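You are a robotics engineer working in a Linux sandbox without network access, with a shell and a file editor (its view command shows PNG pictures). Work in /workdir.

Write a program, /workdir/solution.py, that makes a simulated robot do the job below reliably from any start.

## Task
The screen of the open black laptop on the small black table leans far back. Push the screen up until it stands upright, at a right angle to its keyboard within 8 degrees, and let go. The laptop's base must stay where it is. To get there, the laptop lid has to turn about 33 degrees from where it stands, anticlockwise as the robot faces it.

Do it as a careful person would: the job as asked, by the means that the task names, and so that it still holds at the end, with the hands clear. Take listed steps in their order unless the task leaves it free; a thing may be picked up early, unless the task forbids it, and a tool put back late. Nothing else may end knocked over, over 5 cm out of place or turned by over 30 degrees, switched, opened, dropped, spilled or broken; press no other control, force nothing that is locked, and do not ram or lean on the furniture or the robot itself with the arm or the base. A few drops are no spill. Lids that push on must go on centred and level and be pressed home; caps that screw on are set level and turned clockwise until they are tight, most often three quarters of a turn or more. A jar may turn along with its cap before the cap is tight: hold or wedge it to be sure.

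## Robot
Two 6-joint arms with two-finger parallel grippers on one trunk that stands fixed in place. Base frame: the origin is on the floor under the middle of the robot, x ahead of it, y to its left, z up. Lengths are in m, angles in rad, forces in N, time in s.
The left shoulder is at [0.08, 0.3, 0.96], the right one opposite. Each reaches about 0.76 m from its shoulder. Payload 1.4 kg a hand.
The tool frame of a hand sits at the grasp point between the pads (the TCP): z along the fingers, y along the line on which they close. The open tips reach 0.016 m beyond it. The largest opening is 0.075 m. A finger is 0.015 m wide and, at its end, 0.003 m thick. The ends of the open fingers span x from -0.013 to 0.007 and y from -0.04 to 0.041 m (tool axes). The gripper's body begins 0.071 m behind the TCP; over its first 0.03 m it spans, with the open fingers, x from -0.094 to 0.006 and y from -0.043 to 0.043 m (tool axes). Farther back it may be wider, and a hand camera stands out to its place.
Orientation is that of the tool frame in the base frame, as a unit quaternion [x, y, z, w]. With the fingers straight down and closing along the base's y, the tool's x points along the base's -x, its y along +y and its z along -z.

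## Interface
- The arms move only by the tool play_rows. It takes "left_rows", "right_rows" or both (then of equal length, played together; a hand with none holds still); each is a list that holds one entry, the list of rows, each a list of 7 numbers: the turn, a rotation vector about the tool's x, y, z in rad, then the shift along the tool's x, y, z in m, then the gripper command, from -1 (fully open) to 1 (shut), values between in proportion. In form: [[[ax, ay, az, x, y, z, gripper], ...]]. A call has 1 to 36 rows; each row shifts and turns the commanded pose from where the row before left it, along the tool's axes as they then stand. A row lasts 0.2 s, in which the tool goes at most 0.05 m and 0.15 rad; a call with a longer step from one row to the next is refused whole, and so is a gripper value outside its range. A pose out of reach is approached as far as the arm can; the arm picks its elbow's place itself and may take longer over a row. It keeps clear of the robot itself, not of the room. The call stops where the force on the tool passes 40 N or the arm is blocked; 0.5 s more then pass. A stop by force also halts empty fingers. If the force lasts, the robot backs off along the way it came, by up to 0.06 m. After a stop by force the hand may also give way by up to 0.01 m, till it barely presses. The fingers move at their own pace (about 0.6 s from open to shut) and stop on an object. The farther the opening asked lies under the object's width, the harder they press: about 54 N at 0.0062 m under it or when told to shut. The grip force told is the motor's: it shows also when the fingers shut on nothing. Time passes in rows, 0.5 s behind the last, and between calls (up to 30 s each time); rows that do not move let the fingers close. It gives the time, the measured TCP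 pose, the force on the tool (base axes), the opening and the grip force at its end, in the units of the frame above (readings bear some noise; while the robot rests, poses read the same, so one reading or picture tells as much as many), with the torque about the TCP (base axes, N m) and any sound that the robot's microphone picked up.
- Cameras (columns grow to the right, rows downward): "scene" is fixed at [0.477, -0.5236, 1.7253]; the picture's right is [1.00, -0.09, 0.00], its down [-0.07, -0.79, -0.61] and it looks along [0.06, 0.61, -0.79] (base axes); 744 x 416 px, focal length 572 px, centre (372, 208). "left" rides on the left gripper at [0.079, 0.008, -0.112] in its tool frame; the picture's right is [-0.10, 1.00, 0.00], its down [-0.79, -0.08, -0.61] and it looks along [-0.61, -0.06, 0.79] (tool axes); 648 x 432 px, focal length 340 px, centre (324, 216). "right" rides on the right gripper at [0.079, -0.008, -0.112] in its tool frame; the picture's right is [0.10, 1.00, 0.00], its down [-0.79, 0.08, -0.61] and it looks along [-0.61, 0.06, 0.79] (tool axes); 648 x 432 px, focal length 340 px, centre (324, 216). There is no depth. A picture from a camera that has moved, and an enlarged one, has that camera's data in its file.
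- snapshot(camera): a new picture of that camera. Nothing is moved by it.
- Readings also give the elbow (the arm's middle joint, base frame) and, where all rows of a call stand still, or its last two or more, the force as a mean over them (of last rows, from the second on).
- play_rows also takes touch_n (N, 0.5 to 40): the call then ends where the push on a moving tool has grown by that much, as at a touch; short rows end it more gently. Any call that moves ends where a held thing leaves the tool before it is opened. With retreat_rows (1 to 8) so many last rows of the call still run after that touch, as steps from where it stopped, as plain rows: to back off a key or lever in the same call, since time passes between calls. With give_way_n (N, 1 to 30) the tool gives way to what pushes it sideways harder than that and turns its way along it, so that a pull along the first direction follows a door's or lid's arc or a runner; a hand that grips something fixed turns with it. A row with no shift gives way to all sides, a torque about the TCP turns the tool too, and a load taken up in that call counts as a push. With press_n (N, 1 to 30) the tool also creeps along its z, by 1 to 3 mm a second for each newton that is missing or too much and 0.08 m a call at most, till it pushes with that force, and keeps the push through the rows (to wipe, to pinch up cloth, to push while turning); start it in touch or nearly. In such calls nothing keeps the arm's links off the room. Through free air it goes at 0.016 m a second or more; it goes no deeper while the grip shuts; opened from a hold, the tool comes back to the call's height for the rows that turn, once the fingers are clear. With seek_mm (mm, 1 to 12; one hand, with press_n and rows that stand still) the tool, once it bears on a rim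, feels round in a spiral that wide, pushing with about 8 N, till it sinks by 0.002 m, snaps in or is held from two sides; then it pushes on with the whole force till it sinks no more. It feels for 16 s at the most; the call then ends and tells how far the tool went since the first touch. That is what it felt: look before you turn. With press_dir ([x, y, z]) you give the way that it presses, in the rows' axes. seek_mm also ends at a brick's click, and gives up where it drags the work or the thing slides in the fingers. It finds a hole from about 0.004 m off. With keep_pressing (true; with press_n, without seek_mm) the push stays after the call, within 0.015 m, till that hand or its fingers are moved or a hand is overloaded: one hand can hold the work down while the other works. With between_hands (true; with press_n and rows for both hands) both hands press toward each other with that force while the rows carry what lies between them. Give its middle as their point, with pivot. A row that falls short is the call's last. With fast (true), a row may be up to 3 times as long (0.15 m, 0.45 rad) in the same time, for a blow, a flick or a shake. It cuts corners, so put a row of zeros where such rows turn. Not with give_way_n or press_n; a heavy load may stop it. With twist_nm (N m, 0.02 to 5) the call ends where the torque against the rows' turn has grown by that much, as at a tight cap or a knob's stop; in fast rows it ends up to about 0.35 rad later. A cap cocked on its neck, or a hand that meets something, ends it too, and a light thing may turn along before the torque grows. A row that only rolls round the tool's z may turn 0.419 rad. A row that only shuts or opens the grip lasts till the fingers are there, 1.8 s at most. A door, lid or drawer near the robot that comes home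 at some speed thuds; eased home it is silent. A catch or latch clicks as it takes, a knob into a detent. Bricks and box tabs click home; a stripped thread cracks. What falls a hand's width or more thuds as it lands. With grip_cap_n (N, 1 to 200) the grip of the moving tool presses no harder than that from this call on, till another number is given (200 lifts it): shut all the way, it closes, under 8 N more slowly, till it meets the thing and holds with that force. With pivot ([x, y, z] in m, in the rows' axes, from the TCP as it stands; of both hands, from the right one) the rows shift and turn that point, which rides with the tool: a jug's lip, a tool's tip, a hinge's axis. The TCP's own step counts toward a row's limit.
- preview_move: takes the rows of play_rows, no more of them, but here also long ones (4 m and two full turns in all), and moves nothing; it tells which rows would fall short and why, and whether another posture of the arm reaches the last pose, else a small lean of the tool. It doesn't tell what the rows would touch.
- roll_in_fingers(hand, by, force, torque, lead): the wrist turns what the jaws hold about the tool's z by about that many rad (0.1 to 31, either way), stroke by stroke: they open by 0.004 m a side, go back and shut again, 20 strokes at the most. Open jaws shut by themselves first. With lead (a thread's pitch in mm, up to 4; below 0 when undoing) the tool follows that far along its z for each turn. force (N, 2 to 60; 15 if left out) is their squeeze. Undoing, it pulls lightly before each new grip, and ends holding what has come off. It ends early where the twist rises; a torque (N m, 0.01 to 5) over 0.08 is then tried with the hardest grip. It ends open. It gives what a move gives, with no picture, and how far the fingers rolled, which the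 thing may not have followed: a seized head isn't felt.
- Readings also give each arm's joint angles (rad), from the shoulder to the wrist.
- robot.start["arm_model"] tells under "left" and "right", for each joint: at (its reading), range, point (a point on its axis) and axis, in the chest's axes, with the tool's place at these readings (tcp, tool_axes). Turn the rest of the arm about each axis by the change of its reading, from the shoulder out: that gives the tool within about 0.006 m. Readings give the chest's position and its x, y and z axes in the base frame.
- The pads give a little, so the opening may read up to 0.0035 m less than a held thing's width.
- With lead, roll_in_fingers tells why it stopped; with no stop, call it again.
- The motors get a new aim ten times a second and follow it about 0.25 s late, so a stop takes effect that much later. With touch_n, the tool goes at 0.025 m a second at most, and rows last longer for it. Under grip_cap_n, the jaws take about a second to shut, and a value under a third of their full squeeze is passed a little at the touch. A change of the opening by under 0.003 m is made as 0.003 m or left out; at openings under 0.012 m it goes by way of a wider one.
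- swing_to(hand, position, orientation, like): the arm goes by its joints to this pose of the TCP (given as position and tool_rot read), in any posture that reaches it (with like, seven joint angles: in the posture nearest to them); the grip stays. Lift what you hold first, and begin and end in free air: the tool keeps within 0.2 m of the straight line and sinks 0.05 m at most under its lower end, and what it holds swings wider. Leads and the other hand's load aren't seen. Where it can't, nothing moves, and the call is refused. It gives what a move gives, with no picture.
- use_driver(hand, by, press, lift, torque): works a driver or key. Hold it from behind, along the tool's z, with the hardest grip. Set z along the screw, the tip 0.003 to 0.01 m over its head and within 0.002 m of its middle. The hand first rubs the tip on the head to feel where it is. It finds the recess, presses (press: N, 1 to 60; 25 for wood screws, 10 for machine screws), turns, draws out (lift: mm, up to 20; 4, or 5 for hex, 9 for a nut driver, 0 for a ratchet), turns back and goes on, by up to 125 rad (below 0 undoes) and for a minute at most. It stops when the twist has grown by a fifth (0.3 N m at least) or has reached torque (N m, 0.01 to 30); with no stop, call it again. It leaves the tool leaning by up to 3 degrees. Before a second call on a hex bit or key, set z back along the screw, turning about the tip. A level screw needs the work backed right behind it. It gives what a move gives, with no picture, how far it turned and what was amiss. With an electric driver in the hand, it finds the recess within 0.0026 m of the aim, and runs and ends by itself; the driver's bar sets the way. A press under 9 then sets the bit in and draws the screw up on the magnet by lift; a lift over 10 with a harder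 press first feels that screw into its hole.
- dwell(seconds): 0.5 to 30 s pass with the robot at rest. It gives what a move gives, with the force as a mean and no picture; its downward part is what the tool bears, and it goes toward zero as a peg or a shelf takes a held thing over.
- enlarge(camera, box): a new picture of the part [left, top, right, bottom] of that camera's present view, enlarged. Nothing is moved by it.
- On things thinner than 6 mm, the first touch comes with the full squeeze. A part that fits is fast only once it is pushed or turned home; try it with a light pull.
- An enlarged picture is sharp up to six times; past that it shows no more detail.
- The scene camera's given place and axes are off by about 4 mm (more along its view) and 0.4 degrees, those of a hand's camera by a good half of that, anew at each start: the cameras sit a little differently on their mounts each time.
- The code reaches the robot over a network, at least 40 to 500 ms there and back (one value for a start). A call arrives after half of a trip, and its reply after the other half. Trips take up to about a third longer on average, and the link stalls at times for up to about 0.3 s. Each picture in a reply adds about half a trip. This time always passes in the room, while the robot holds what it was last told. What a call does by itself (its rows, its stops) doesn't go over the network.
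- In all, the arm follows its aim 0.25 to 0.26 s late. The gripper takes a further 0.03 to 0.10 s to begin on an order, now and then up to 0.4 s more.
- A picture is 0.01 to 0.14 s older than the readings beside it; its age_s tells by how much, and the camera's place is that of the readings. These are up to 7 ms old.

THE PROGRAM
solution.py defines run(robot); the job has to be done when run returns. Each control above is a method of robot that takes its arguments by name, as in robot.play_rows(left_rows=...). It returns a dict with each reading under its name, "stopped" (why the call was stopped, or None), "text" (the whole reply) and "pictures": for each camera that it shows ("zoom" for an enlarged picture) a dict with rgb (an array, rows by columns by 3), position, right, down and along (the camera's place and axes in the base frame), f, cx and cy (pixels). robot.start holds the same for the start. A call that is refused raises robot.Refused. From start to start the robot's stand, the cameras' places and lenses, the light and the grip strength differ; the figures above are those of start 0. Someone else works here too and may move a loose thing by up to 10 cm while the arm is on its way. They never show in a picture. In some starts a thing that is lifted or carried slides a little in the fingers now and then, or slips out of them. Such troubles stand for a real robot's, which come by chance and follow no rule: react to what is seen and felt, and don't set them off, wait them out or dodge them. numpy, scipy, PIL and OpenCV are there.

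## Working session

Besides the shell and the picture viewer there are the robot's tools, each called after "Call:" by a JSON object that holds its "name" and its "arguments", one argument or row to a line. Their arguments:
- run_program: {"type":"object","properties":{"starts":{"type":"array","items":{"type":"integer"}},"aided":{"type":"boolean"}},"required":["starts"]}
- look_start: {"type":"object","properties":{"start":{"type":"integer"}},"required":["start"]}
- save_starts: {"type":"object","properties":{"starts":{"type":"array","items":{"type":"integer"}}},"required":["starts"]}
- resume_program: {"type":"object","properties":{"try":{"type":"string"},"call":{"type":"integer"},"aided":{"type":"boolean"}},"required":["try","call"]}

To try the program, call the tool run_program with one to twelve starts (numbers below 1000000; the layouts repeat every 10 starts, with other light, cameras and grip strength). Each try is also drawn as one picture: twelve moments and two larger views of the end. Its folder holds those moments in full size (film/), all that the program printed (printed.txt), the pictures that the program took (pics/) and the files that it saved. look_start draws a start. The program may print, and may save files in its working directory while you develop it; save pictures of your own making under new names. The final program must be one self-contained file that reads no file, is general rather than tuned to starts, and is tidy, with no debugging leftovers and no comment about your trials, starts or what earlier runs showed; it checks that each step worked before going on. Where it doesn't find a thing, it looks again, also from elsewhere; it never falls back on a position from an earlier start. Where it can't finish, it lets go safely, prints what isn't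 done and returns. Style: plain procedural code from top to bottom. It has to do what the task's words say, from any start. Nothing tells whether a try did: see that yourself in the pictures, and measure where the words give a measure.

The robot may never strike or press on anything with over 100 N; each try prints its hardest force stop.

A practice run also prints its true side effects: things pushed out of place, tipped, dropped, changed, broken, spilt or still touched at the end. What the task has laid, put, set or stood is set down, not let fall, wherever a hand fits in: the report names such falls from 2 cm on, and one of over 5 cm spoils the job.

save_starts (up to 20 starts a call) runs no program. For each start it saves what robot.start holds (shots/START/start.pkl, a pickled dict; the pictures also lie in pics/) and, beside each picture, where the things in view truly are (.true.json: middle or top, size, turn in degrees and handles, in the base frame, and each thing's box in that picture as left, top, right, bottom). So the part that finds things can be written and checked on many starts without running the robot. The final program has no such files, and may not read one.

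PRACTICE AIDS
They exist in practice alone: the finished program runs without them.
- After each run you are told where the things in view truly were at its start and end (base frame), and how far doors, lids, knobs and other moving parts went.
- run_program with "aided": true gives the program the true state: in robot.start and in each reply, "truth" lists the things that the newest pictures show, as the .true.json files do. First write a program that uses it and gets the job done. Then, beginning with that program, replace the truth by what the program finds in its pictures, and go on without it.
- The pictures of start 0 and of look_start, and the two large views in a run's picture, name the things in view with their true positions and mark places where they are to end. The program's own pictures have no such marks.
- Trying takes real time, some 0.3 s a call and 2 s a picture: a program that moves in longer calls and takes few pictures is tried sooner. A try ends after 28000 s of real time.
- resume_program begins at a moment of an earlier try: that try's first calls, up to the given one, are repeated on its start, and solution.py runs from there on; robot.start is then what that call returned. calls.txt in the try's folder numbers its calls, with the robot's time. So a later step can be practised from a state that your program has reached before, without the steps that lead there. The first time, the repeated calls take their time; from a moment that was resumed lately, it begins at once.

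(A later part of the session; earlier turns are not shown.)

View /workdir/dev/m0.png

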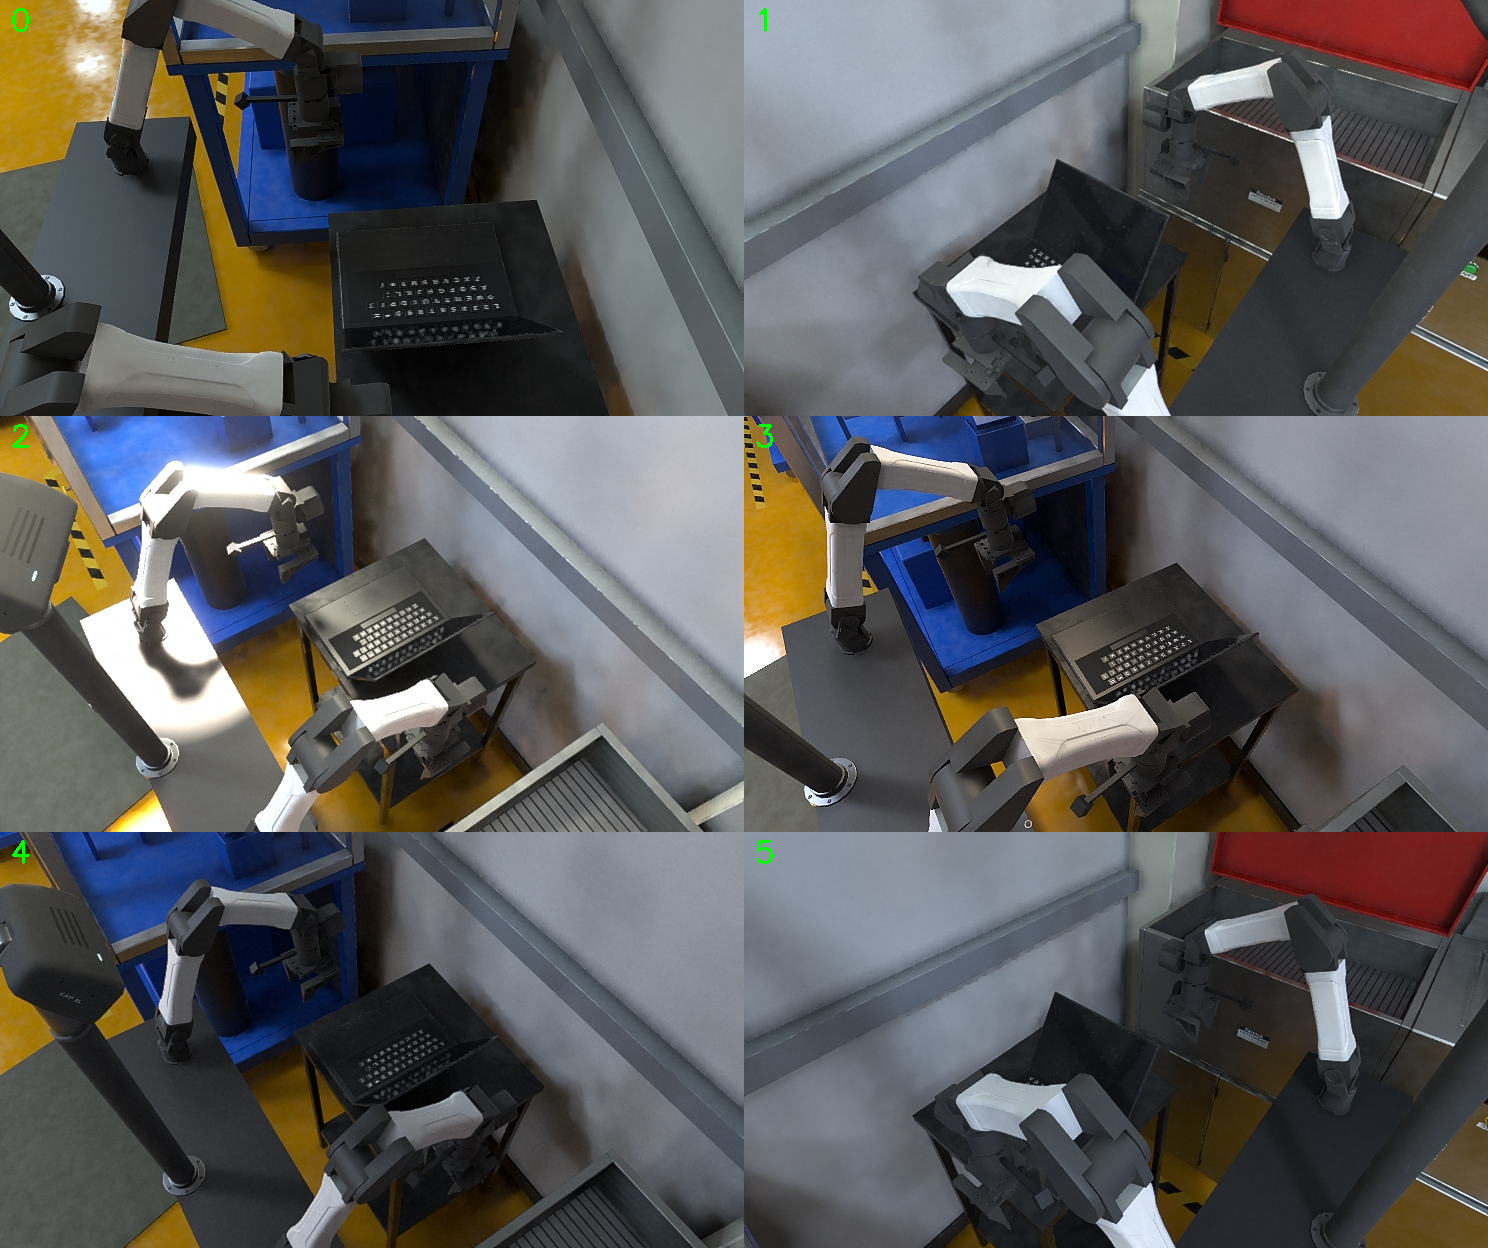

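View /workdir/dev/m6.png

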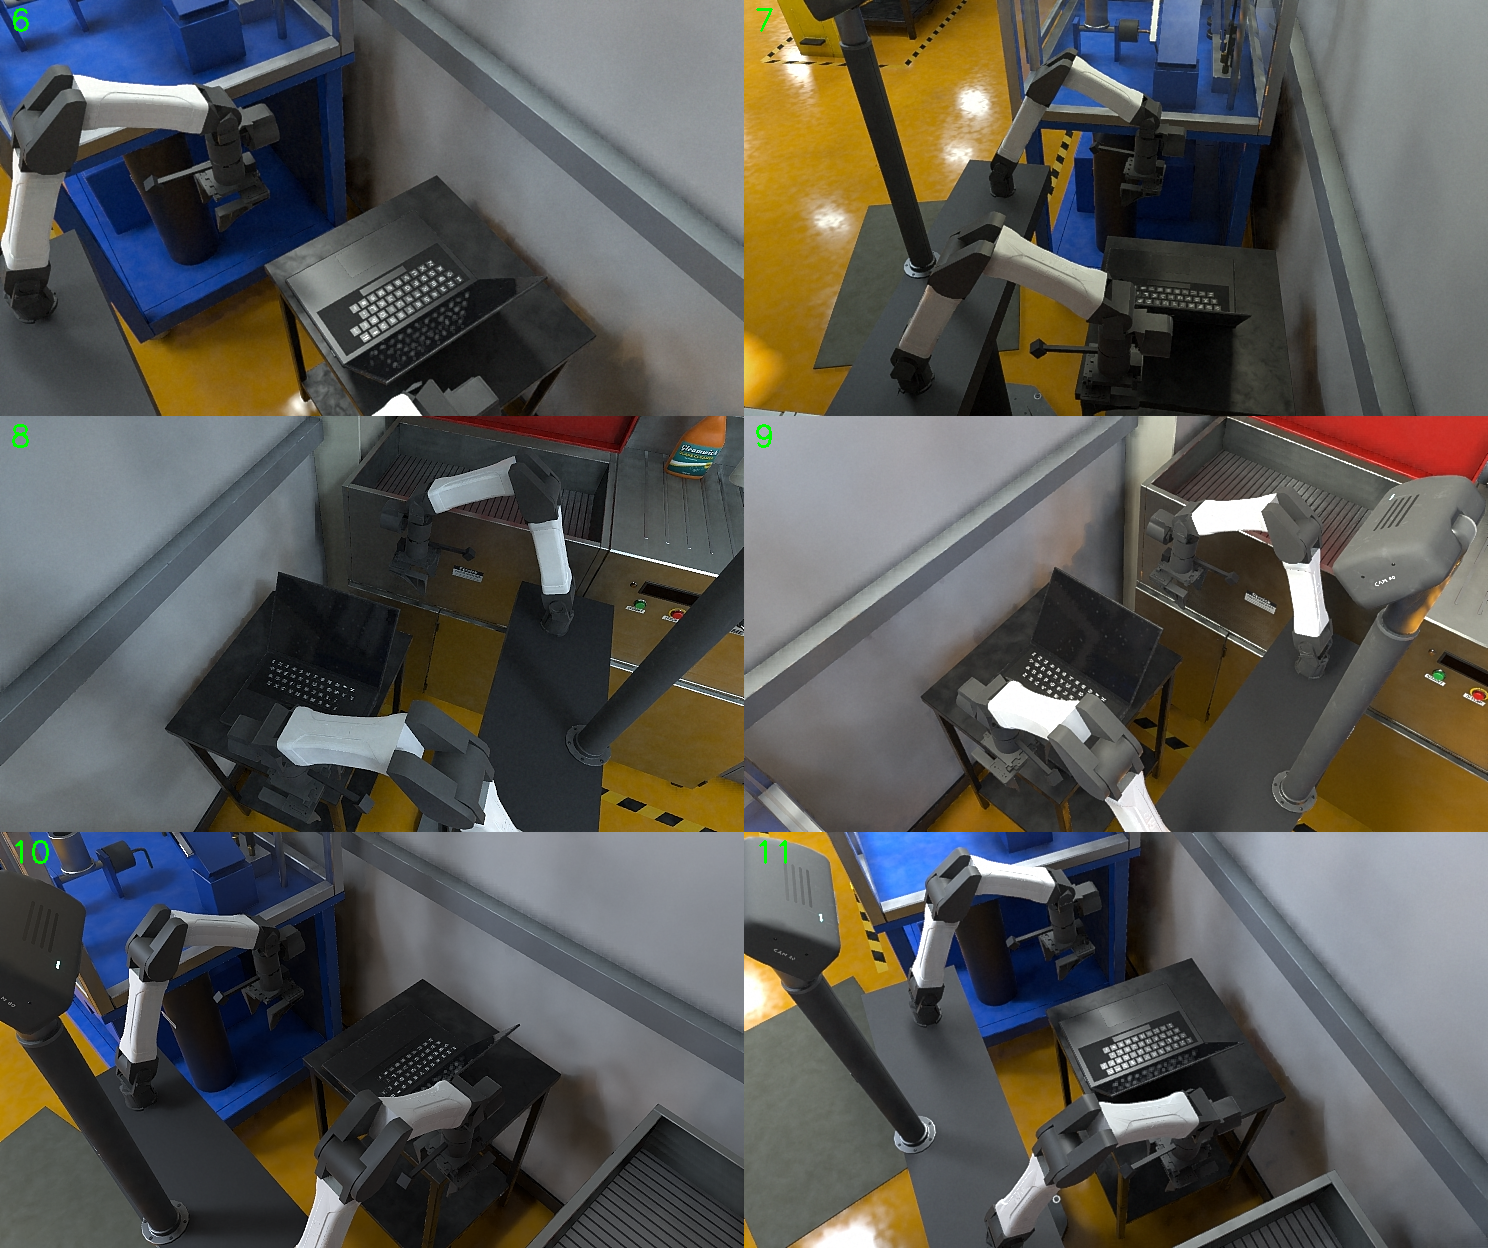

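View /workdir/dev/m12.png

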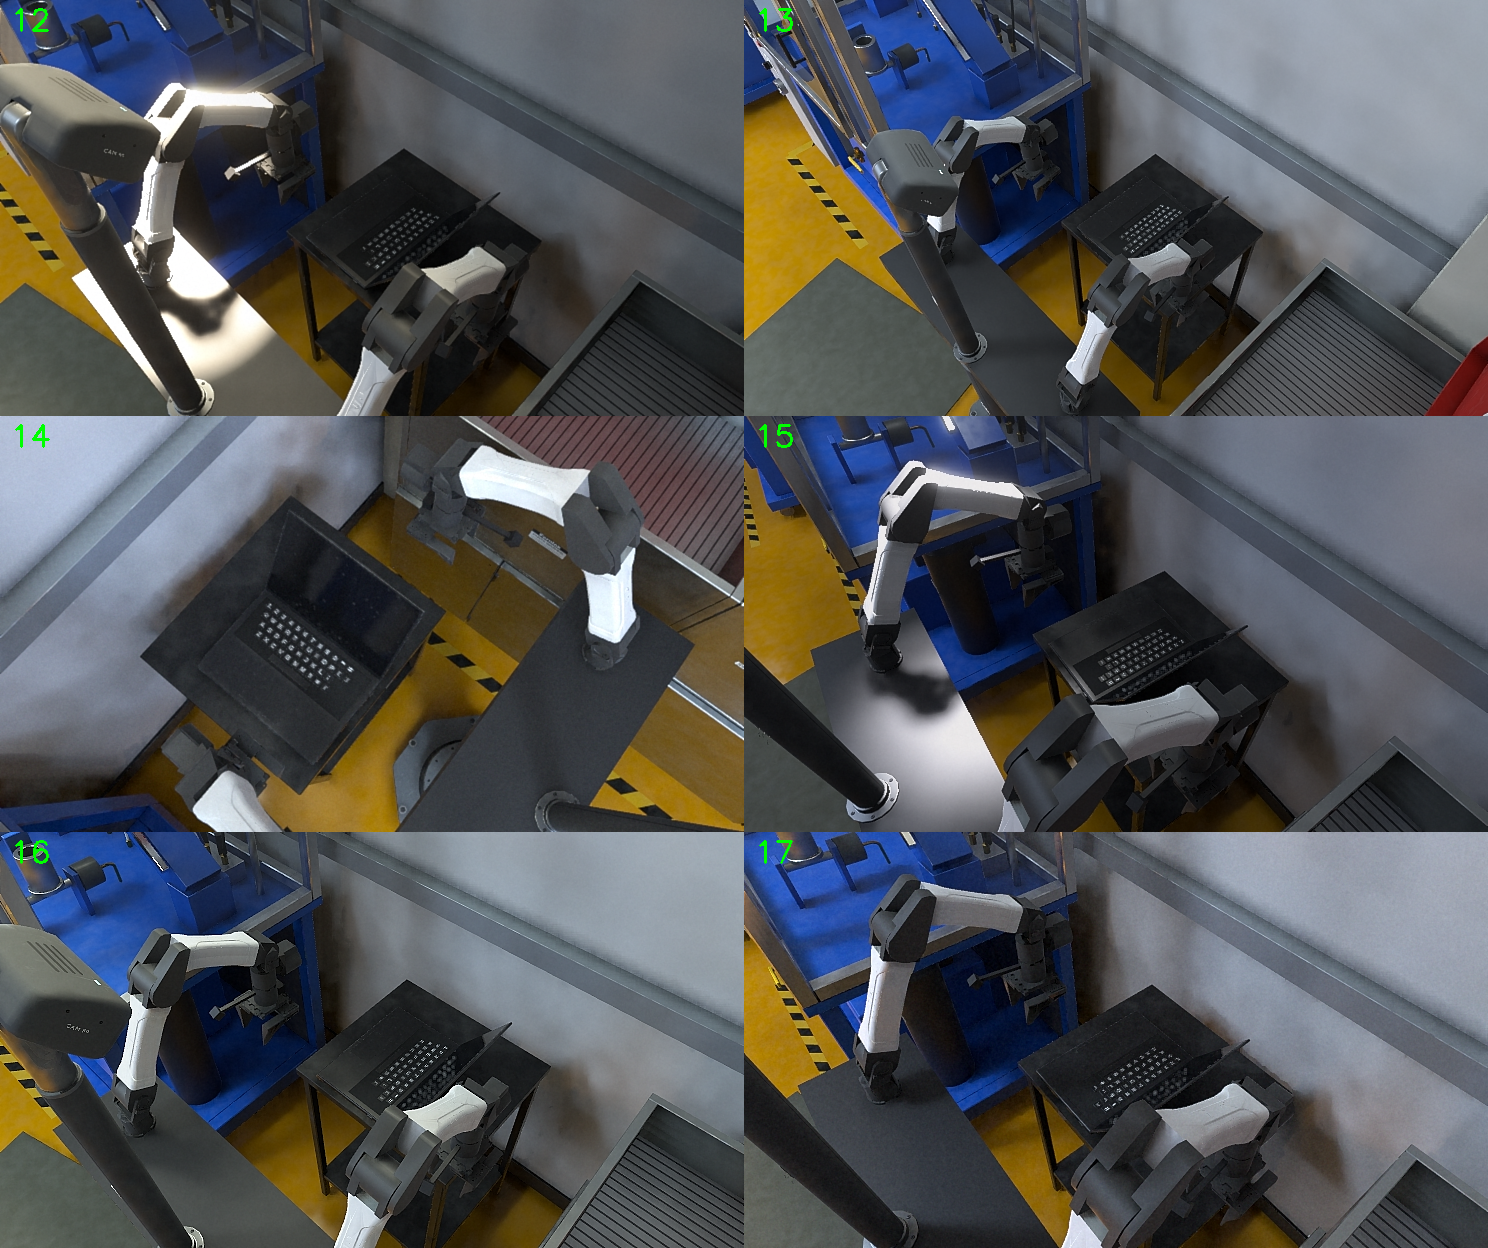

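```bash
cd /workdir; cat > dev/common.py <<'EOF'
import numpy as np, pickle
from scipy.spatial.transform import Rotation as Rot

def pose(state, hand):
    return np.array(state[hand + "_position"], float), Rot.from_quat(state[hand + "_tool_rot"]).as_matrix()

def rows_between(p0, R0, p1, R1, grip, step=0.03, turn=0.12):
    rv = Rot.from_matrix(R0.T @ R1).as_rotvec()
    n = int(max(1, np.ceil(np.linalg.norm(p1 - p0) / step), np.ceil(np.linalg.norm(rv) / turn)))
    rows = []
    for k in range(n):
        R = R0 @ Rot.from_rotvec(rv * k / n).as_matrix()
        rows.append([*map(float, rv / n), *map(float, R.T @ (p1 - p0) / n), grip])
    return rows

def down(yaw=0, pitch=0, roll=0):
    return Rot.from_euler("ZYX", [yaw, -pitch, roll], degrees=True).as_matrix() @ np.diag([-1., 1, -1])

def go(robot, st, hand, p, R, grip, step=0.03, **kw):
    p0, R0 = pose(st, hand)
    rows = rows_between(p0, R0, np.array(p, float), R, grip, step)
    while rows:
        st = robot.play_rows(**{hand + "_rows": [rows[:36]]}, **kw)
        rows = rows[36:]
    p1, R1 = pose(st, hand)
    print(hand, "aim", np.round(p, 3), "err mm", np.round(1000 * (p1 - p), 1), "rot", np.round(np.degrees(Rot.from_matrix(R1 @ R.T).as_rotvec()), 1), "F", st[hand + "_wrist_force"], st["stopped"], list(st.get("pictures", {})), st["clock"])
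    return st

def thing(st, name):
    tr = st["truth"]
    if isinstance(tr, dict): tr = tr.get("things", tr)
    for t in tr:
        if t["name"] == name: return t
EOF
cat dev/common.py > solution.py; cat >> solution.py <<'EOF'

def run(robot):
    st = robot.start
    print(st["truth"])
    lid = thing(st, "laptop lid")
    piv = np.array(lid["pivot"])
    st = go(robot, st, "left", [0.40, 0.3, 1.05], down(), -1)
    print(st["text"]); print(st.keys())
    st = go(robot, st, "left", [0.45, 0.12, 1.05], down(), -1)
    s = robot.snapshot(camera="left"); print(s["text"], s.keys())
    st = go(robot, st, "left", [0.45, 0.12, 1.05], down(pitch=15), -1)
    s = robot.snapshot(camera="left")
    st = go(robot, st, "left", [0.55, 0.2, 1.0], down(yaw=-60), -1)
    s = robot.snapshot(camera="left")
    st = go(robot, st, "left", [0.40, 0.3, 1.05], down(), -1)
    b = thing(robot.start, "laptop")["box"]
    s = robot.enlarge(camera="scene", box=[b[0]-20, b[1]-20, b[2]+60, b[3]+40]); print(s["text"], {k: (v if k != "rgb" else v.shape) for k, v in s["pictures"]["zoom"].items()})
    st = go(robot, st, "right", [0.40, -0.3, 1.02], down(), 1)
    x = piv[0] - 0.03
    st = go(robot, st, "right", [x, piv[1] - 0.18, 1.02], down(), 1)
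    robot.snapshot(camera="right")
    st = go(robot, st, "right", [x, piv[1] - 0.18, 0.92], down(), 1)
    robot.snapshot(camera="right")
    for k, y in enumerate(np.arange(-0.16, -0.015, 0.02)):
        z = min(0.92 + 0.005 * k, 0.955)
        st = go(robot, st, "right", [x, piv[1] + y, z], down(), 1, step=0.005)
        s = robot.snapshot(camera="scene")
        print(thing(s, "laptop lid")["now"], thing(s, "laptop")["centre"], thing(s, "laptop")["yaw"], thing(s, "laptop")["tilt"])
    robot.snapshot(camera="right")
    st = go(robot, st, "right", [x, piv[1] - 0.1, 0.96], down(), 1)
    robot.snapshot(camera="right")
EOF
```

```text
(no output)
```

Call:
{"name": "run_program", "arguments": {
  "starts": [0],
  "aided": true
}}

```text
start 0: the program crashed; ended at 6 s after 8 calls; force stops 0; side effects: none; picture: runs/002_start0/film.png
truly, at the start (base frame, m): laptop lid middle [0.63, -0.116, 0.853], turned to 123.5 degrees (shut 0.0, open 125.0); laptop power button middle [0.464, -0.022, 0.754], slid to -0.0 (shut 0.0, open 0.002); laptop middle [0.63, 0.056, 0.753], turned -180.0 degrees
truly, at the end (base frame, m): laptop lid middle [0.63, -0.116, 0.853], turned to 123.5 degrees (shut 0.0, open 125.0); laptop power button middle [0.464, -0.022, 0.754], slid to -0.0 (shut 0.0, open 0.002); laptop middle [0.63, 0.056, 0.753], turned -180.0 degrees
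truly, parts that move: laptop lid turns from 0 (shut) to 125 (open) degrees: 123.5 at the start, 123.5 to 123.5 on the way, 123.5 at the end; laptop power button slides from 0 (shut) to 2 (open) mm: -0 at the start, -0 to -0 on the way, -0 at the end
': [0.745, 0.761], 'handles': [[0.465, 0.056, 0.754], [0.795, 0.056, 0.754]]}]
left aim [0.4  0.3  1.05] err mm [ -1.5   0.  -41.8] rot [ 0.6 -0.1 -0.3] F [-4.8, -0.5, -4.7] None [] 1.6
clock: 1.6
left_position: [0.3985, 0.3, 1.0082]
left_tool_rot: [0.003, 1.0, 0.005, 0.001]
left_wrist_force: [-4.8, -0.5, -4.7]
left_torque: [-0.02, -0.06, -0.01]
left_opening: 0.075
left_gripper_force: 0.0
left_joint angles: [0.005, 0.452, 0.0, 1.155, 1.534, 1.58, -0.003]
left_elbow: [0.1949, 0.299, 1.1972]
left hand out of reach, approached as far as the arm can: row 5 (row 5: joint 4 at its end (1 is at the shoulder); short by 0.014 m and 0.0 rad)
right_position: [0.3936, -0.2977, 0.8843]
right_tool_rot: [-0.005, 1.0, 0.003, -0.007]
right_wrist_force: [-0.4, -0.7, 0.3]
right_torque: [0.0, 0.03, -0.01]
right_opening: 0.075
right_gripper_force: 0.0
right_joint angles: [0.005, 0.468, 0.0, 1.63, 1.058, 1.564, -0.005]
right_elbow: [0.1991, -0.2989, 1.1961]
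left joints allow a turn about the tool's z of: [2.094, -2.094]
chest position: [-0.0, -0.0003, 0.9601]
chest axes: [[1.0, 0.0, 0.0], [0.0, 1.0, 0.0], [0.0, 0.0, 1.0]]
dict_keys(['stopped', 'text', 'clock', 'left_position', 'left_tool_rot', 'left_wrist_force', 'left_torque', 'left_opening', 'left_gripper_force', 'left_joint angles', 'left_elbow', 'left hand out of reach, approached as far as the arm can', 'right_position', 'right_tool_rot', 'right_wrist_force', 'right_torque', 'right_opening', 'right_gripper_force', 'right_joint angles', 'right_elbow', "left joints allow a turn about the tool's z of", 'chest position', 'chest axes', 'truth', 'pictures'])
left aim [0.45 0.12 1.05] err mm [-49.1 175.4 -41.2] rot [ 0.2 -0.6  0.1] F [-1.6, 1.1, 0.0] None [] 2.5
taken dict_keys(['stopped', 'text', 'taken', 'truth', 'pictures'])
left aim [0.45 0.12 1.05] err mm [-19.1  54.4 -14.3] rot [-0.5  4.4 -0.3] F [3.5, 0.1, 2.3] None [] 4.3
left aim [0.55 0.2  1.  ] err mm [-114.4  -23.3   31.6] rot [-5.7 -9.1 56.5] F [-5.2, 1.6, -3.3] None [] 5.4
left aim [0.4  0.3  1.05] err mm [  32.8 -108.7  -25.2] rot [ 0.2 -8.4 -3.2] F [6.7, -3.7, 3.3] None [] 6.3
Traceback (most recent call last):
  File "solution.py", line 49, in run
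    b = thing(robot.start, "laptop")["box"]
        ~~~~~~~~~~~~~~~~~~~~~~~~~~~~^^^^^^^
KeyError: 'box'
```

```bash
cd /workdir; ls runs/002_start0 runs/002_start0/pics; cat runs/002_start0/calls.txt | cut -c1-200; cat > dev/kin.py <<'EOF'
import numpy as np, pickle
from scipy.spatial.transform import Rotation as Rot
from scipy.optimize import least_squares
S=pickle.load(open('/workdir/shots/0/start.pkl','rb'))
def fk(hand,q,all=False):
    m=S['arm_model'][hand]; R=np.eye(3); t=np.zeros(3); pts=[]
    for a,p,q0,qi in zip(m['axis'],m['point'],m['at'],q):
        a=np.array(a);p=np.array(p)
        pts.append(R@p+t+[0,0,.96])
        if not a.any(): continue
        r=Rot.from_rotvec(a/np.linalg.norm(a)*(qi-q0)).as_matrix()
        t=t+R@(p-r@p); R=R@r
    out=(R@np.array(m['tcp'])+t+[0,0,.96], R@np.array(m['tool_axes']).T)
    return out+(pts,) if all else out
def ik(hand,p,R,q0=None):
    m=S['arm_model'][hand]; rg=np.array(m['range']); idx=[0,1,3,4,5,6]
    q=np.array(m['at'] if q0 is None else q0)
    def f(x):
        q[idx]=x; a,B=fk(hand,q)
        return np.r_[a-p,0.2*Rot.from_matrix(B@R.T).as_rotvec()]
    r=least_squares(f,q[idx],bounds=(rg[idx,0],rg[idx,1]))
    q[idx]=r.x
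    return q.copy(),np.linalg.norm(r.fun),np.minimum(r.x-rg[idx,0],rg[idx,1]-r.x).min()
def down(yaw=0, pitch=0, roll=0):
    return Rot.from_euler("ZYX", [yaw, -pitch, roll], degrees=True).as_matrix() @ np.diag([-1., 1, -1])
if __name__=='__main__':
    for hand,p,R in [('left',[.40,.12,1.0],down(-20,30)),('left',[.36,.1,1.0],down(-15,30)),('left',[.36,.15,1.05],down(-20,30)),('left',[.33,.15,1.05],down(-20,25)),('left',[.33,.2,1.05],down(-25,25)),('left',[.40,.2,1.1],down(-30,30)),('left',[.45,.2,1.05],down(-45,20)),
      ('right',[.6,-.23,.92],down(0,30)),('right',[.6,-.06,.96],down(0,30)),('right',[.6,-.06,.96],down(0,0)),('right',[.5,-.2,.92],down(0,0)),('right',[.5,-.2,1.02],down(0,20)),('right',[.6,-.23,.92],down(60,70)),('right',[.6,-.06,.96],down(60,70)),('right',[.5,-.23,.92],down(60,70)),('right',[.5,-.23,.92],down(90,45)),('right',[.6,-.06,.96],down(90,45))]:
        q,e,mg=ik(hand,np.array(p),R); print(hand,p,np.round(R[:,2],2),np.round(q,2),round(e,4),round(mg,2))
EOF
python3 dev/kin.py
```

```text
runs/002_start0:
calls.txt
film
film.png
pics
printed.txt
solution.py

runs/002_start0/pics:
000_left.json
000_left.png
000_right.json
000_right.png
000_scene.json
000_scene.png
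003_left.json
003_left.png
005_left.json
005_left.png
008_left.json
008_left.png
1 1.6 s play_rows
2 2.5 s play_rows
3 2.6 s snapshot
4 4.3 s play_rows
5 4.5 s snapshot
6 5.4 s play_rows
7 5.5 s snapshot
8 6.3 s play_rows
left [0.4, 0.12, 1.0] [ 0.47 -0.17 -0.87] [0.51 0.12 0.   1.66 0.84 1.65 0.14] 0.0 0.69
left [0.36, 0.1, 1.0] [ 0.48 -0.13 -0.87] [0.63 0.04 0.   1.74 0.87 1.75 0.33] 0.0 0.67
left [0.36, 0.15, 1.05] [ 0.47 -0.17 -0.87] [ 0.48 -0.05  0.    1.63  1.04  1.64  0.11] 0.0 0.5
left [0.33, 0.15, 1.05] [ 0.4  -0.14 -0.91] [ 0.52 -0.06  0.    1.62  1.15  1.64  0.16] 0.0 0.38
left [0.33, 0.2, 1.05] [ 0.38 -0.18 -0.91] [ 0.35 -0.14  0.    1.69  1.16  1.53 -0.08] 0.0 0.38
left [0.4, 0.2, 1.1] [ 0.43 -0.25 -0.87] [ 0.25  0.1   0.    1.27  1.27  1.44 -0.24] 0.0 0.27
left [0.45, 0.2, 1.05] [ 0.24 -0.24 -0.94] [ 0.23  0.44  0.    0.99  1.41  1.39 -0.53] 0.0 0.13
right [0.6, -0.23, 0.92] [ 0.5   0.   -0.87] [0.14 0.81 0.   0.97 0.84 1.64 0.12] 0.0 0.69
right [0.6, -0.06, 0.96] [ 0.5   0.   -0.87] [0.45 1.13 0.   0.24 1.21 1.79 0.39] 0.0197 0.21
right [0.6, -0.06, 0.96] [ 0.  0. -1.] [0.39 1.14 0.   0.24 1.4  1.56 0.41] 0.0935 0.13
right [0.5, -0.2, 0.92] [ 0.  0. -1.] [0.2  1.   0.   0.59 1.54 1.57 0.2 ] 0.0046 0.0
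right [0.5, -0.2, 1.02] [ 0.34  0.   -0.94] [0.23 0.63 0.   0.83 1.34 1.65 0.22] 0.0 0.19
right [0.6, -0.23, 0.92] [ 0.47  0.81 -0.34] [-0.11  0.68  0.    1.53  0.1   0.53 -0.66] 0.0 0.5
right [0.6, -0.06, 0.96] [ 0.47  0.81 -0.34] [ 0.25  0.64  0.    1.48 -0.07  0.83 -0.34] 0.0 0.79
right [0.5, -0.23, 0.92] [ 0.47  0.81 -0.34] [-0.14  0.35  0.    2.05 -0.05  0.51 -0.7 ] 0.0 0.48
right [0.5, -0.23, 0.92] [ 0.    0.71 -0.71] [-0.04  0.71  0.    1.18  1.3   0.79 -1.62] 0.0 0.24
right [0.6, -0.06, 0.96] [ 0.    0.71 -0.71] [ 0.28  1.16  0.    0.24  1.31  0.83 -1.09] 0.0299 0.21
```

```bash
cd /workdir; cat dev/common.py > solution.py; cat >> solution.py <<'EOF'

def run(robot):
    st = robot.start
    print(st["truth"])
    lid = thing(st, "laptop lid")
    piv = np.array(lid["pivot"])
    st = go(robot, st, "left", [0.33, 0.25, 1.03], down(-20, 25), -1)
    st = go(robot, st, "left", [0.33, 0.15, 1.05], down(-20, 25), -1)
    s = robot.snapshot(camera="left")
    st = go(robot, st, "left", [0.40, 0.12, 1.0], down(-20, 30), -1)
    s = robot.snapshot(camera="left")
    st = go(robot, st, "left", [0.40, 0.2, 1.1], down(-30, 30), -1)
    s = robot.snapshot(camera="left")
    st = go(robot, st, "left", [0.36, 0.10, 1.05], down(-15, 40), -1)
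    s = robot.snapshot(camera="left")
    s = robot.enlarge(camera="left", box=[150, 0, 500, 230]); print(s["text"], {k: (v if k != "rgb" else v.shape) for k, v in s["pictures"]["zoom"].items()})
    s = robot.enlarge(camera="scene", box=[300, 190, 600, 380]); print(s["text"], {k: (v if k != "rgb" else v.shape) for k, v in s["pictures"]["zoom"].items()})
    R = down(50, 60)
    x = piv[0] - 0.01
    st = go(robot, st, "right", [x - 0.08, piv[1] - 0.24, 0.92], R, 1)
    robot.snapshot(camera="right")
    st = go(robot, st, "right", [x, piv[1] - 0.17, 0.92], R, 1)
    robot.snapshot(camera="right")
    for k, y in enumerate(np.arange(-0.14, -0.015, 0.02)):
        z = min(0.92 + 0.005 * k, 0.955)
        st = go(robot, st, "right", [x, piv[1] + y, z], R, 1, step=0.005)
        print(thing(st, "laptop lid"), thing(st, "laptop"))
        s = robot.snapshot(camera="left")
        print(thing(s, "laptop lid")["now"], thing(s, "laptop")["centre"], thing(s, "laptop")["yaw"], thing(s, "laptop")["tilt"])
    robot.snapshot(camera="right")
    st = go(robot, st, "right", [x, piv[1] - 0.1, 0.96], R, 1)
    robot.snapshot(camera="right")
EOF
```

```text
(no output)
```

Call:
{"name": "run_program", "arguments": {
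  "starts": [0],
  "aided": true
}}

```text
start 0: the program ran to its end; ended at 31 s after 32 calls; force stops 0; side effects: none; picture: runs/003_start0/film.png
truly, at the start (base frame, m): laptop lid middle [0.63, -0.116, 0.853], turned to 123.5 degrees (shut 0.0, open 125.0); laptop power button middle [0.464, -0.022, 0.754], slid to -0.0 (shut 0.0, open 0.002); laptop middle [0.63, 0.056, 0.753], turned -180.0 degrees
truly, at the end (base frame, m): laptop lid middle [0.625, -0.053, 0.868], turned to 105.8 degrees (shut 0.0, open 125.0); laptop power button middle [0.461, 0.015, 0.754], slid to -0.0 (shut 0.0, open 0.002); laptop middle [0.629, 0.088, 0.753], turned 178.0 degrees
truly, parts that move: laptop lid turns from 0 (shut) to 125 (open) degrees: 123.5 at the start, 105.8 to 123.5 on the way, 105.8 at the end; laptop power button slides from 0 (shut) to 2 (open) mm: -0 at the start, -0 to -0 on the way, -0 at the end
 0.225, 0.016], 'yaw': -180.0, 'tilt': 0, 'foot_top_z': [0.745, 0.761], 'handles': [[0.465, 0.056, 0.754], [0.795, 0.056, 0.754]]}
123.4 [0.63, 0.056, 0.753] -180.0 0
right aim [ 0.62  -0.134  0.935] err mm [  4.3 -18.2  -9.2] rot [-2.5  0.1 -3.7] F [-1.2, -9.2, -1.4] None [] 23.0
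{'name': 'laptop lid', 'centre': [0.633, -0.091, 0.857], 'handles': [[0.634, -0.146, 0.954]], 'moves': 'turns', 'axis': [1.0, 0.01, 0.0], 'pivot': [0.633, -0.035, 0.763], 'now': 119.8, 'shut_open': [0.0, 125.0]} {'name': 'laptop', 'centre': [0.632, 0.075, 0.753], 'size': [0.33, 0.225, 0.016], 'yaw': -180.0, 'tilt': 0, 'foot_top_z': [0.745, 0.761], 'handles': [[0.467, 0.074, 0.754], [0.797, 0.076, 0.754]]}
119.8 [0.632, 0.075, 0.753] -180.0 0
right aim [ 0.62  -0.114  0.94 ] err mm [-1.9  4.   3.9] rot [-0.1 -0.6  0.3] F [-1.0, -8.1, -3.3] None [] 25.6
{'name': 'laptop lid', 'centre': [0.627, -0.066, 0.866], 'handles': [[0.627, -0.104, 0.971]], 'moves': 'turns', 'axis': [1.0, -0.02, 0.0], 'pivot': [0.628, -0.027, 0.764], 'now': 110.3, 'shut_open': [0.0, 125.0]} {'name': 'laptop', 'centre': [0.63, 0.083, 0.754], 'size': [0.33, 0.225, 0.016], 'yaw': 179.0, 'tilt': 0, 'foot_top_z': [0.745, 0.762], 'handles': [[0.465, 0.086, 0.755], [0.795, 0.08, 0.755]]}
110.3 [0.63, 0.083, 0.754] 179.0 0
right aim [ 0.62  -0.094  0.945] err mm [-4.4  0.9  7.4] rot [ 0.4 -0.2  0.9] F [-6.3, -8.6, -1.9] None [] 27.2
{'name': 'laptop lid', 'centre': [0.625, -0.056, 0.873], 'handles': [[0.624, -0.087, 0.981]], 'moves': 'turns', 'axis': [1.0, -0.03, 0.0], 'pivot': [0.626, -0.024, 0.769], 'now': 107.6, 'shut_open': [0.0, 125.0]} {'name': 'laptop', 'centre': [0.629, 0.085, 0.756], 'size': [0.33, 0.225, 0.016], 'yaw': 178.0, 'tilt': 2, 'foot_top_z': [0.745, 0.767], 'handles': [[0.464, 0.09, 0.757], [0.794, 0.08, 0.757]]}
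107.6 [0.629, 0.085, 0.756] 178.0 2
right aim [ 0.62  -0.074  0.95 ] err mm [-2.1  0.4  4.6] rot [ 0.2 -0.3 -0.2] F [-10.5, -11.7, -2.8] None [] 29.1
{'name': 'laptop lid', 'centre': [0.625, -0.045, 0.883], 'handles': [[0.625, -0.068, 0.992]], 'moves': 'turns', 'axis': [1.0, -0.03, 0.0], 'pivot': [0.626, -0.02, 0.776], 'now': 105.8, 'shut_open': [0.0, 125.0]} {'name': 'laptop', 'centre': [0.629, 0.089, 0.759], 'size': [0.33, 0.225, 0.016], 'yaw': 178.0, 'tilt': 4, 'foot_top_z': [0.744, 0.775], 'handles': [[0.464, 0.093, 0.76], [0.794, 0.084, 0.76]]}
105.8 [0.629, 0.089, 0.759] 178.0 4
right aim [ 0.62  -0.154  0.96 ] err mm [-8.6 52.  -4.5] rot [4.1 0.4 7.3] F [2.2, 0.9, -0.4] None [] 30.6
```

```bash
cd /workdir; grep -v "^{'name" runs/003_start0/printed.txt | cut -c1-420 | tail -n +2; ls runs/003_start0/pics | grep png | tr '\n' ' '; python3 - <<EOF
import cv2,numpy as np,glob
fs=sorted(glob.glob('runs/003_start0/pics/*_left.png'))[1:5]
ims=[cv2.imread(f) for f in fs]
cv2.imwrite('dev/a.png',np.vstack([np.hstack(ims[:2]),np.hstack(ims[2:4])]))
EOF
```

```text
left aim [0.33 0.25 1.03] err mm [ 0.9  2.5 -2.8] rot [0.3 0.6 0.3] F [3.7, -1.1, 0.9] None [] 1.9
left aim [0.33 0.15 1.05] err mm [-1.8 -2.1  2.6] rot [-0.6 -0.9 -0.5] F [-2.1, 2.8, -1.5] None [] 3.3
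left aim [0.4  0.12 1.  ] err mm [-3.  -1.5  1.1] rot [ 0.2  0.7 -0.1] F [-2.4, 0.3, 0.3] None [] 4.9
left aim [0.4 0.2 1.1] err mm [1.1 1.3 0. ] rot [ 0.4 -0.6  0.3] F [-6.5, 0.1, -6.9] None [] 6.7
left aim [0.36 0.1  1.05] err mm [ 0.2 -0.2 -2.6] rot [ 0.1  1.  -0.3] F [3.6, -3.3, 3.3] None [] 8.5
1.85 times; it has an f, cx and cy of its own {'position': array([0.235 , 0.1429, 1.0843]), 'right': array([0.3355, 0.9403, 0.0572]), 'down': array([ 0.1984, -0.1299,  0.9715]), 'along': array([ 0.9209, -0.3146, -0.2301]), 'f': 628.9, 'cx': 322.1, 'cy': 399.9, 'age_s': 0.118, 'rgb': (432, 648, 3)}
2.19 times; it has an f, cx and cy of its own {'position': array([ 0.477 , -0.5236,  1.7253]), 'right': array([ 0.9958, -0.0916,  0.    ]), 'down': array([-0.0723, -0.786 , -0.614 ]), 'along': array([ 0.0563,  0.6115, -0.7893]), 'f': 1251.2, 'cx': 201.2, 'cy': 39.4, 'age_s': 0.096, 'rgb': (416, 744, 3)}
right aim [ 0.54  -0.294  0.92 ] err mm [-3.6  1.7 -0.4] rot [-0.2  0.8 -0.2] F [-5.5, 3.0, -1.1] None [] 12.0
right aim [ 0.62  -0.224  0.92 ] err mm [ 1.6 -2.5  4.9] rot [ 0.3 -0.7  0.4] F [1.9, -0.5, 0.3] None [] 13.8
right aim [ 0.62  -0.194  0.92 ] err mm [3.1 0.4 2.2] rot [ 0.  -0.7 -0. ] F [3.7, -1.1, 2.1] None [] 15.9
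123.5 [0.63, 0.056, 0.753] -180.0 0
right aim [ 0.62  -0.174  0.925] err mm [  0.7 -10.8  -7.7] rot [-0.8  0.7 -1.3] F [-4.3, -3.6, 0.7] None [] 17.7
123.5 [0.63, 0.056, 0.753] -180.0 0
right aim [ 0.62  -0.154  0.93 ] err mm [  1.2 -29.  -12.5] rot [-2.   2.1 -4. ] F [1.9, -8.5, 0.0] None [] 20.0
123.4 [0.63, 0.056, 0.753] -180.0 0
right aim [ 0.62  -0.134  0.935] err mm [  4.3 -18.2  -9.2] rot [-2.5  0.1 -3.7] F [-1.2, -9.2, -1.4] None [] 23.0
119.8 [0.632, 0.075, 0.753] -180.0 0
right aim [ 0.62  -0.114  0.94 ] err mm [-1.9  4.   3.9] rot [-0.1 -0.6  0.3] F [-1.0, -8.1, -3.3] None [] 25.6
110.3 [0.63, 0.083, 0.754] 179.0 0
right aim [ 0.62  -0.094  0.945] err mm [-4.4  0.9  7.4] rot [ 0.4 -0.2  0.9] F [-6.3, -8.6, -1.9] None [] 27.2
107.6 [0.629, 0.085, 0.756] 178.0 2
right aim [ 0.62  -0.074  0.95 ] err mm [-2.1  0.4  4.6] rot [ 0.2 -0.3 -0.2] F [-10.5, -11.7, -2.8] None [] 29.1
105.8 [0.629, 0.089, 0.759] 178.0 4
right aim [ 0.62  -0.154  0.96 ] err mm [-8.6 52.  -4.5] rot [4.1 0.4 7.3] F [2.2, 0.9, -0.4] None [] 30.6
000_left.png 000_right.png 000_scene.png 003_left.png 005_left.png 008_left.png 010_left.png 011_zoom.png 012_zoom.png 015_right.png 017_right.png 019_left.png 022_left.png 024_left.png 027_left.png 029_left.png 031_left.png 034_left.png 035_right.png 037_right.png 
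```

View /workdir/runs/003_start0/film.png

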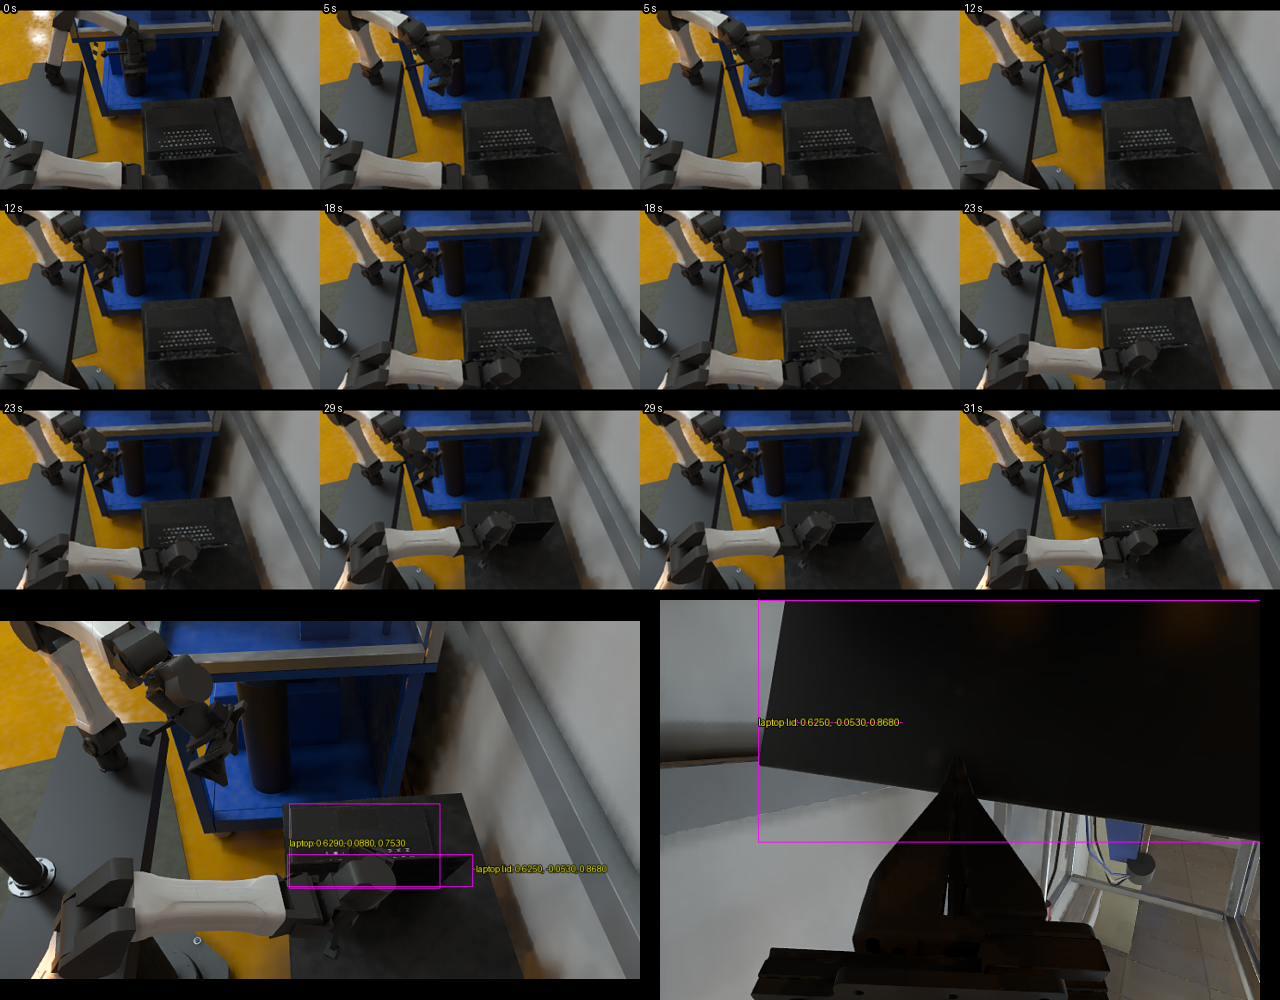

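View /workdir/dev/a.png

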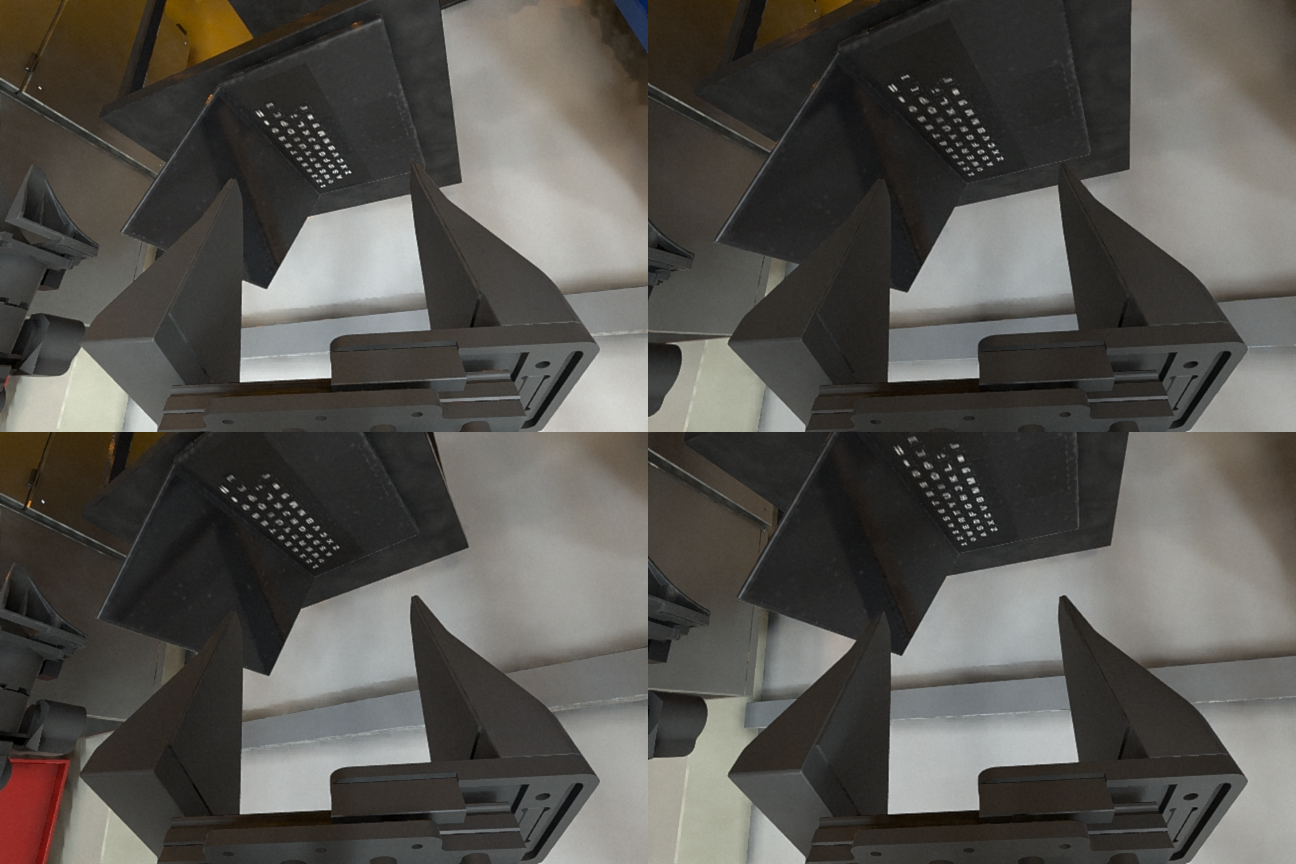

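```bash
cd /workdir; python3 - <<'EOF'
import sys; sys.path.insert(0,'dev')
from kin import *
for hand,p,R in [('left',[.53,.11,.78],down(-20,0)),('left',[.53,.11,.78],down(-20,15)),('left',[.63,.11,.78],down(-20,15)),('left',[.43,.16,.78],down(-20,10)),('left',[.43,.16,.85],down(-20,10)),('left',[.53,.11,.85],down(-20,10)),('left',[.53,.11,.9],down(-20,10)),('left',[.53,.11,.85],down(-60,10)),('left',[.73,.11,.78],down(-20,30)),('left',[.53,.11,.9],down(-80,10))]:
    q,e,mg=ik(hand,np.array(p),R); print(hand,p,np.round(R[:,2],2),np.round(q,2),round(e,4),round(mg,2))
EOF
cat dev/common.py > solution.py; cat >> solution.py <<'EOF'

def run(robot):
    st = robot.start
    lid = thing(st, "laptop lid")
    piv = np.array(lid["pivot"])
    st = go(robot, st, "left", [0.35, 0.25, 1.0], down(-20, 25), -1)
    st = go(robot, st, "left", [0.38, 0.15, 1.05], down(-20, 30), -1)
    s = robot.snapshot(camera="left")
    cam = robot.start["pictures"]["scene"]
    P = piv + np.array([[a, b, 0] for a in (-.18, .18) for b in (-.02, .24)]) - cam["position"]
    u = cam["cx"] + cam["f"] * (P @ cam["right"]) / (P @ cam["along"]); v = cam["cy"] + cam["f"] * (P @ cam["down"]) / (P @ cam["along"])
    s = robot.enlarge(camera="scene", box=[int(max(0, u.min())), int(max(0, v.min())), int(min(744, u.max())), int(min(416, v.max()))])
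    hold = piv + [-0.10, 0.16, 0]
    RL = down(-20, 12)
    st = go(robot, st, "left", [hold[0], hold[1], 0.90], RL, 1)
    s = robot.snapshot(camera="left")
    st = go(robot, st, "left", [hold[0], hold[1], 0.82], RL, 1)
    s = robot.snapshot(camera="left")
    st = go(robot, st, "left", [hold[0], hold[1], 0.79], RL, 1)
    d = (pose(st, "left")[1].T @ [0, 0, -1]).tolist()
    st = robot.play_rows(left_rows=[[[0, 0, 0, 0, 0, 0, 1]] * 15], press_n=25, press_dir=d, keep_pressing=True)
    print(st["text"])
    s = robot.snapshot(camera="left")
    R = down(50, 60)
    x = piv[0] - 0.03
    def arc(a, r=0.185, off=0.022):
        a = np.radians(a)
        return [x, piv[1] + r * np.cos(a) - off * np.sin(a), piv[2] + r * np.sin(a) + off * np.cos(a)]
    st = go(robot, st, "right", [x - 0.08, piv[1] - 0.24, 0.92], R, 1)
    st = go(robot, st, "right", [x, piv[1] - 0.17, 0.905], R, 1)
    robot.snapshot(camera="right")
    for a in [124, 118, 112, 106, 100, 95, 90, 86]:
        st = go(robot, st, "right", arc(a), R, 1, step=0.005)
        s = robot.snapshot(camera="left")
        print("   ", a, thing(s, "laptop lid")["now"], thing(s, "laptop")["centre"], thing(s, "laptop")["yaw"], thing(s, "laptop")["tilt"], st["left_position"], st["left_wrist_force"])
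    robot.snapshot(camera="right")
    st = go(robot, st, "right", [x, piv[1] - 0.12, 0.95], R, 1)
    robot.snapshot(camera="right")
    st = go(robot, st, "left", [hold[0], hold[1], 0.90], RL, 1)
    st = go(robot, st, "left", [0.38, 0.15, 1.05], down(-20, 30), -1)
    s = robot.snapshot(camera="left")
EOF
```

```text
left [0.53, 0.11, 0.78] [ 0.  0. -1.] [0.38 1.45 0.   0.24 1.4  1.57 0.03] 0.0117 0.13
left [0.53, 0.11, 0.78] [ 0.24 -0.09 -0.97] [0.38 1.03 0.   1.08 0.77 1.58 0.03] 0.0 0.76
left [0.63, 0.11, 0.78] [ 0.24 -0.09 -0.97] [ 0.32  1.46  0.    0.24  1.06  1.56 -0.03] 0.0307 0.21
left [0.43, 0.16, 0.78] [ 0.16 -0.06 -0.98] [0.36 0.69 0.   1.71 0.57 1.57 0.01] 0.0 0.97
left [0.43, 0.16, 0.85] [ 0.16 -0.06 -0.98] [0.36 0.56 0.   1.61 0.8  1.57 0.01] 0.0 0.74
left [0.53, 0.11, 0.85] [ 0.16 -0.06 -0.98] [0.38 1.11 0.   0.63 1.23 1.58 0.03] 0.0 0.31
left [0.53, 0.11, 0.9] [ 0.16 -0.06 -0.98] [0.38 1.21 0.   0.24 1.5  1.58 0.03] 0.0039 0.03
left [0.53, 0.11, 0.85] [ 0.09 -0.15 -0.98] [ 0.4   1.11  0.    0.63  1.26  1.47 -0.64] 0.0 0.28
left [0.73, 0.11, 0.78] [ 0.47 -0.17 -0.87] [ 0.27  1.52  0.    0.24  0.67  1.53 -0.06] 0.0531 0.21
left [0.53, 0.11, 0.9] [ 0.03 -0.17 -0.98] [ 0.41  1.16  0.    0.33  1.54  1.43 -0.98] 0.0039 0.0
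```

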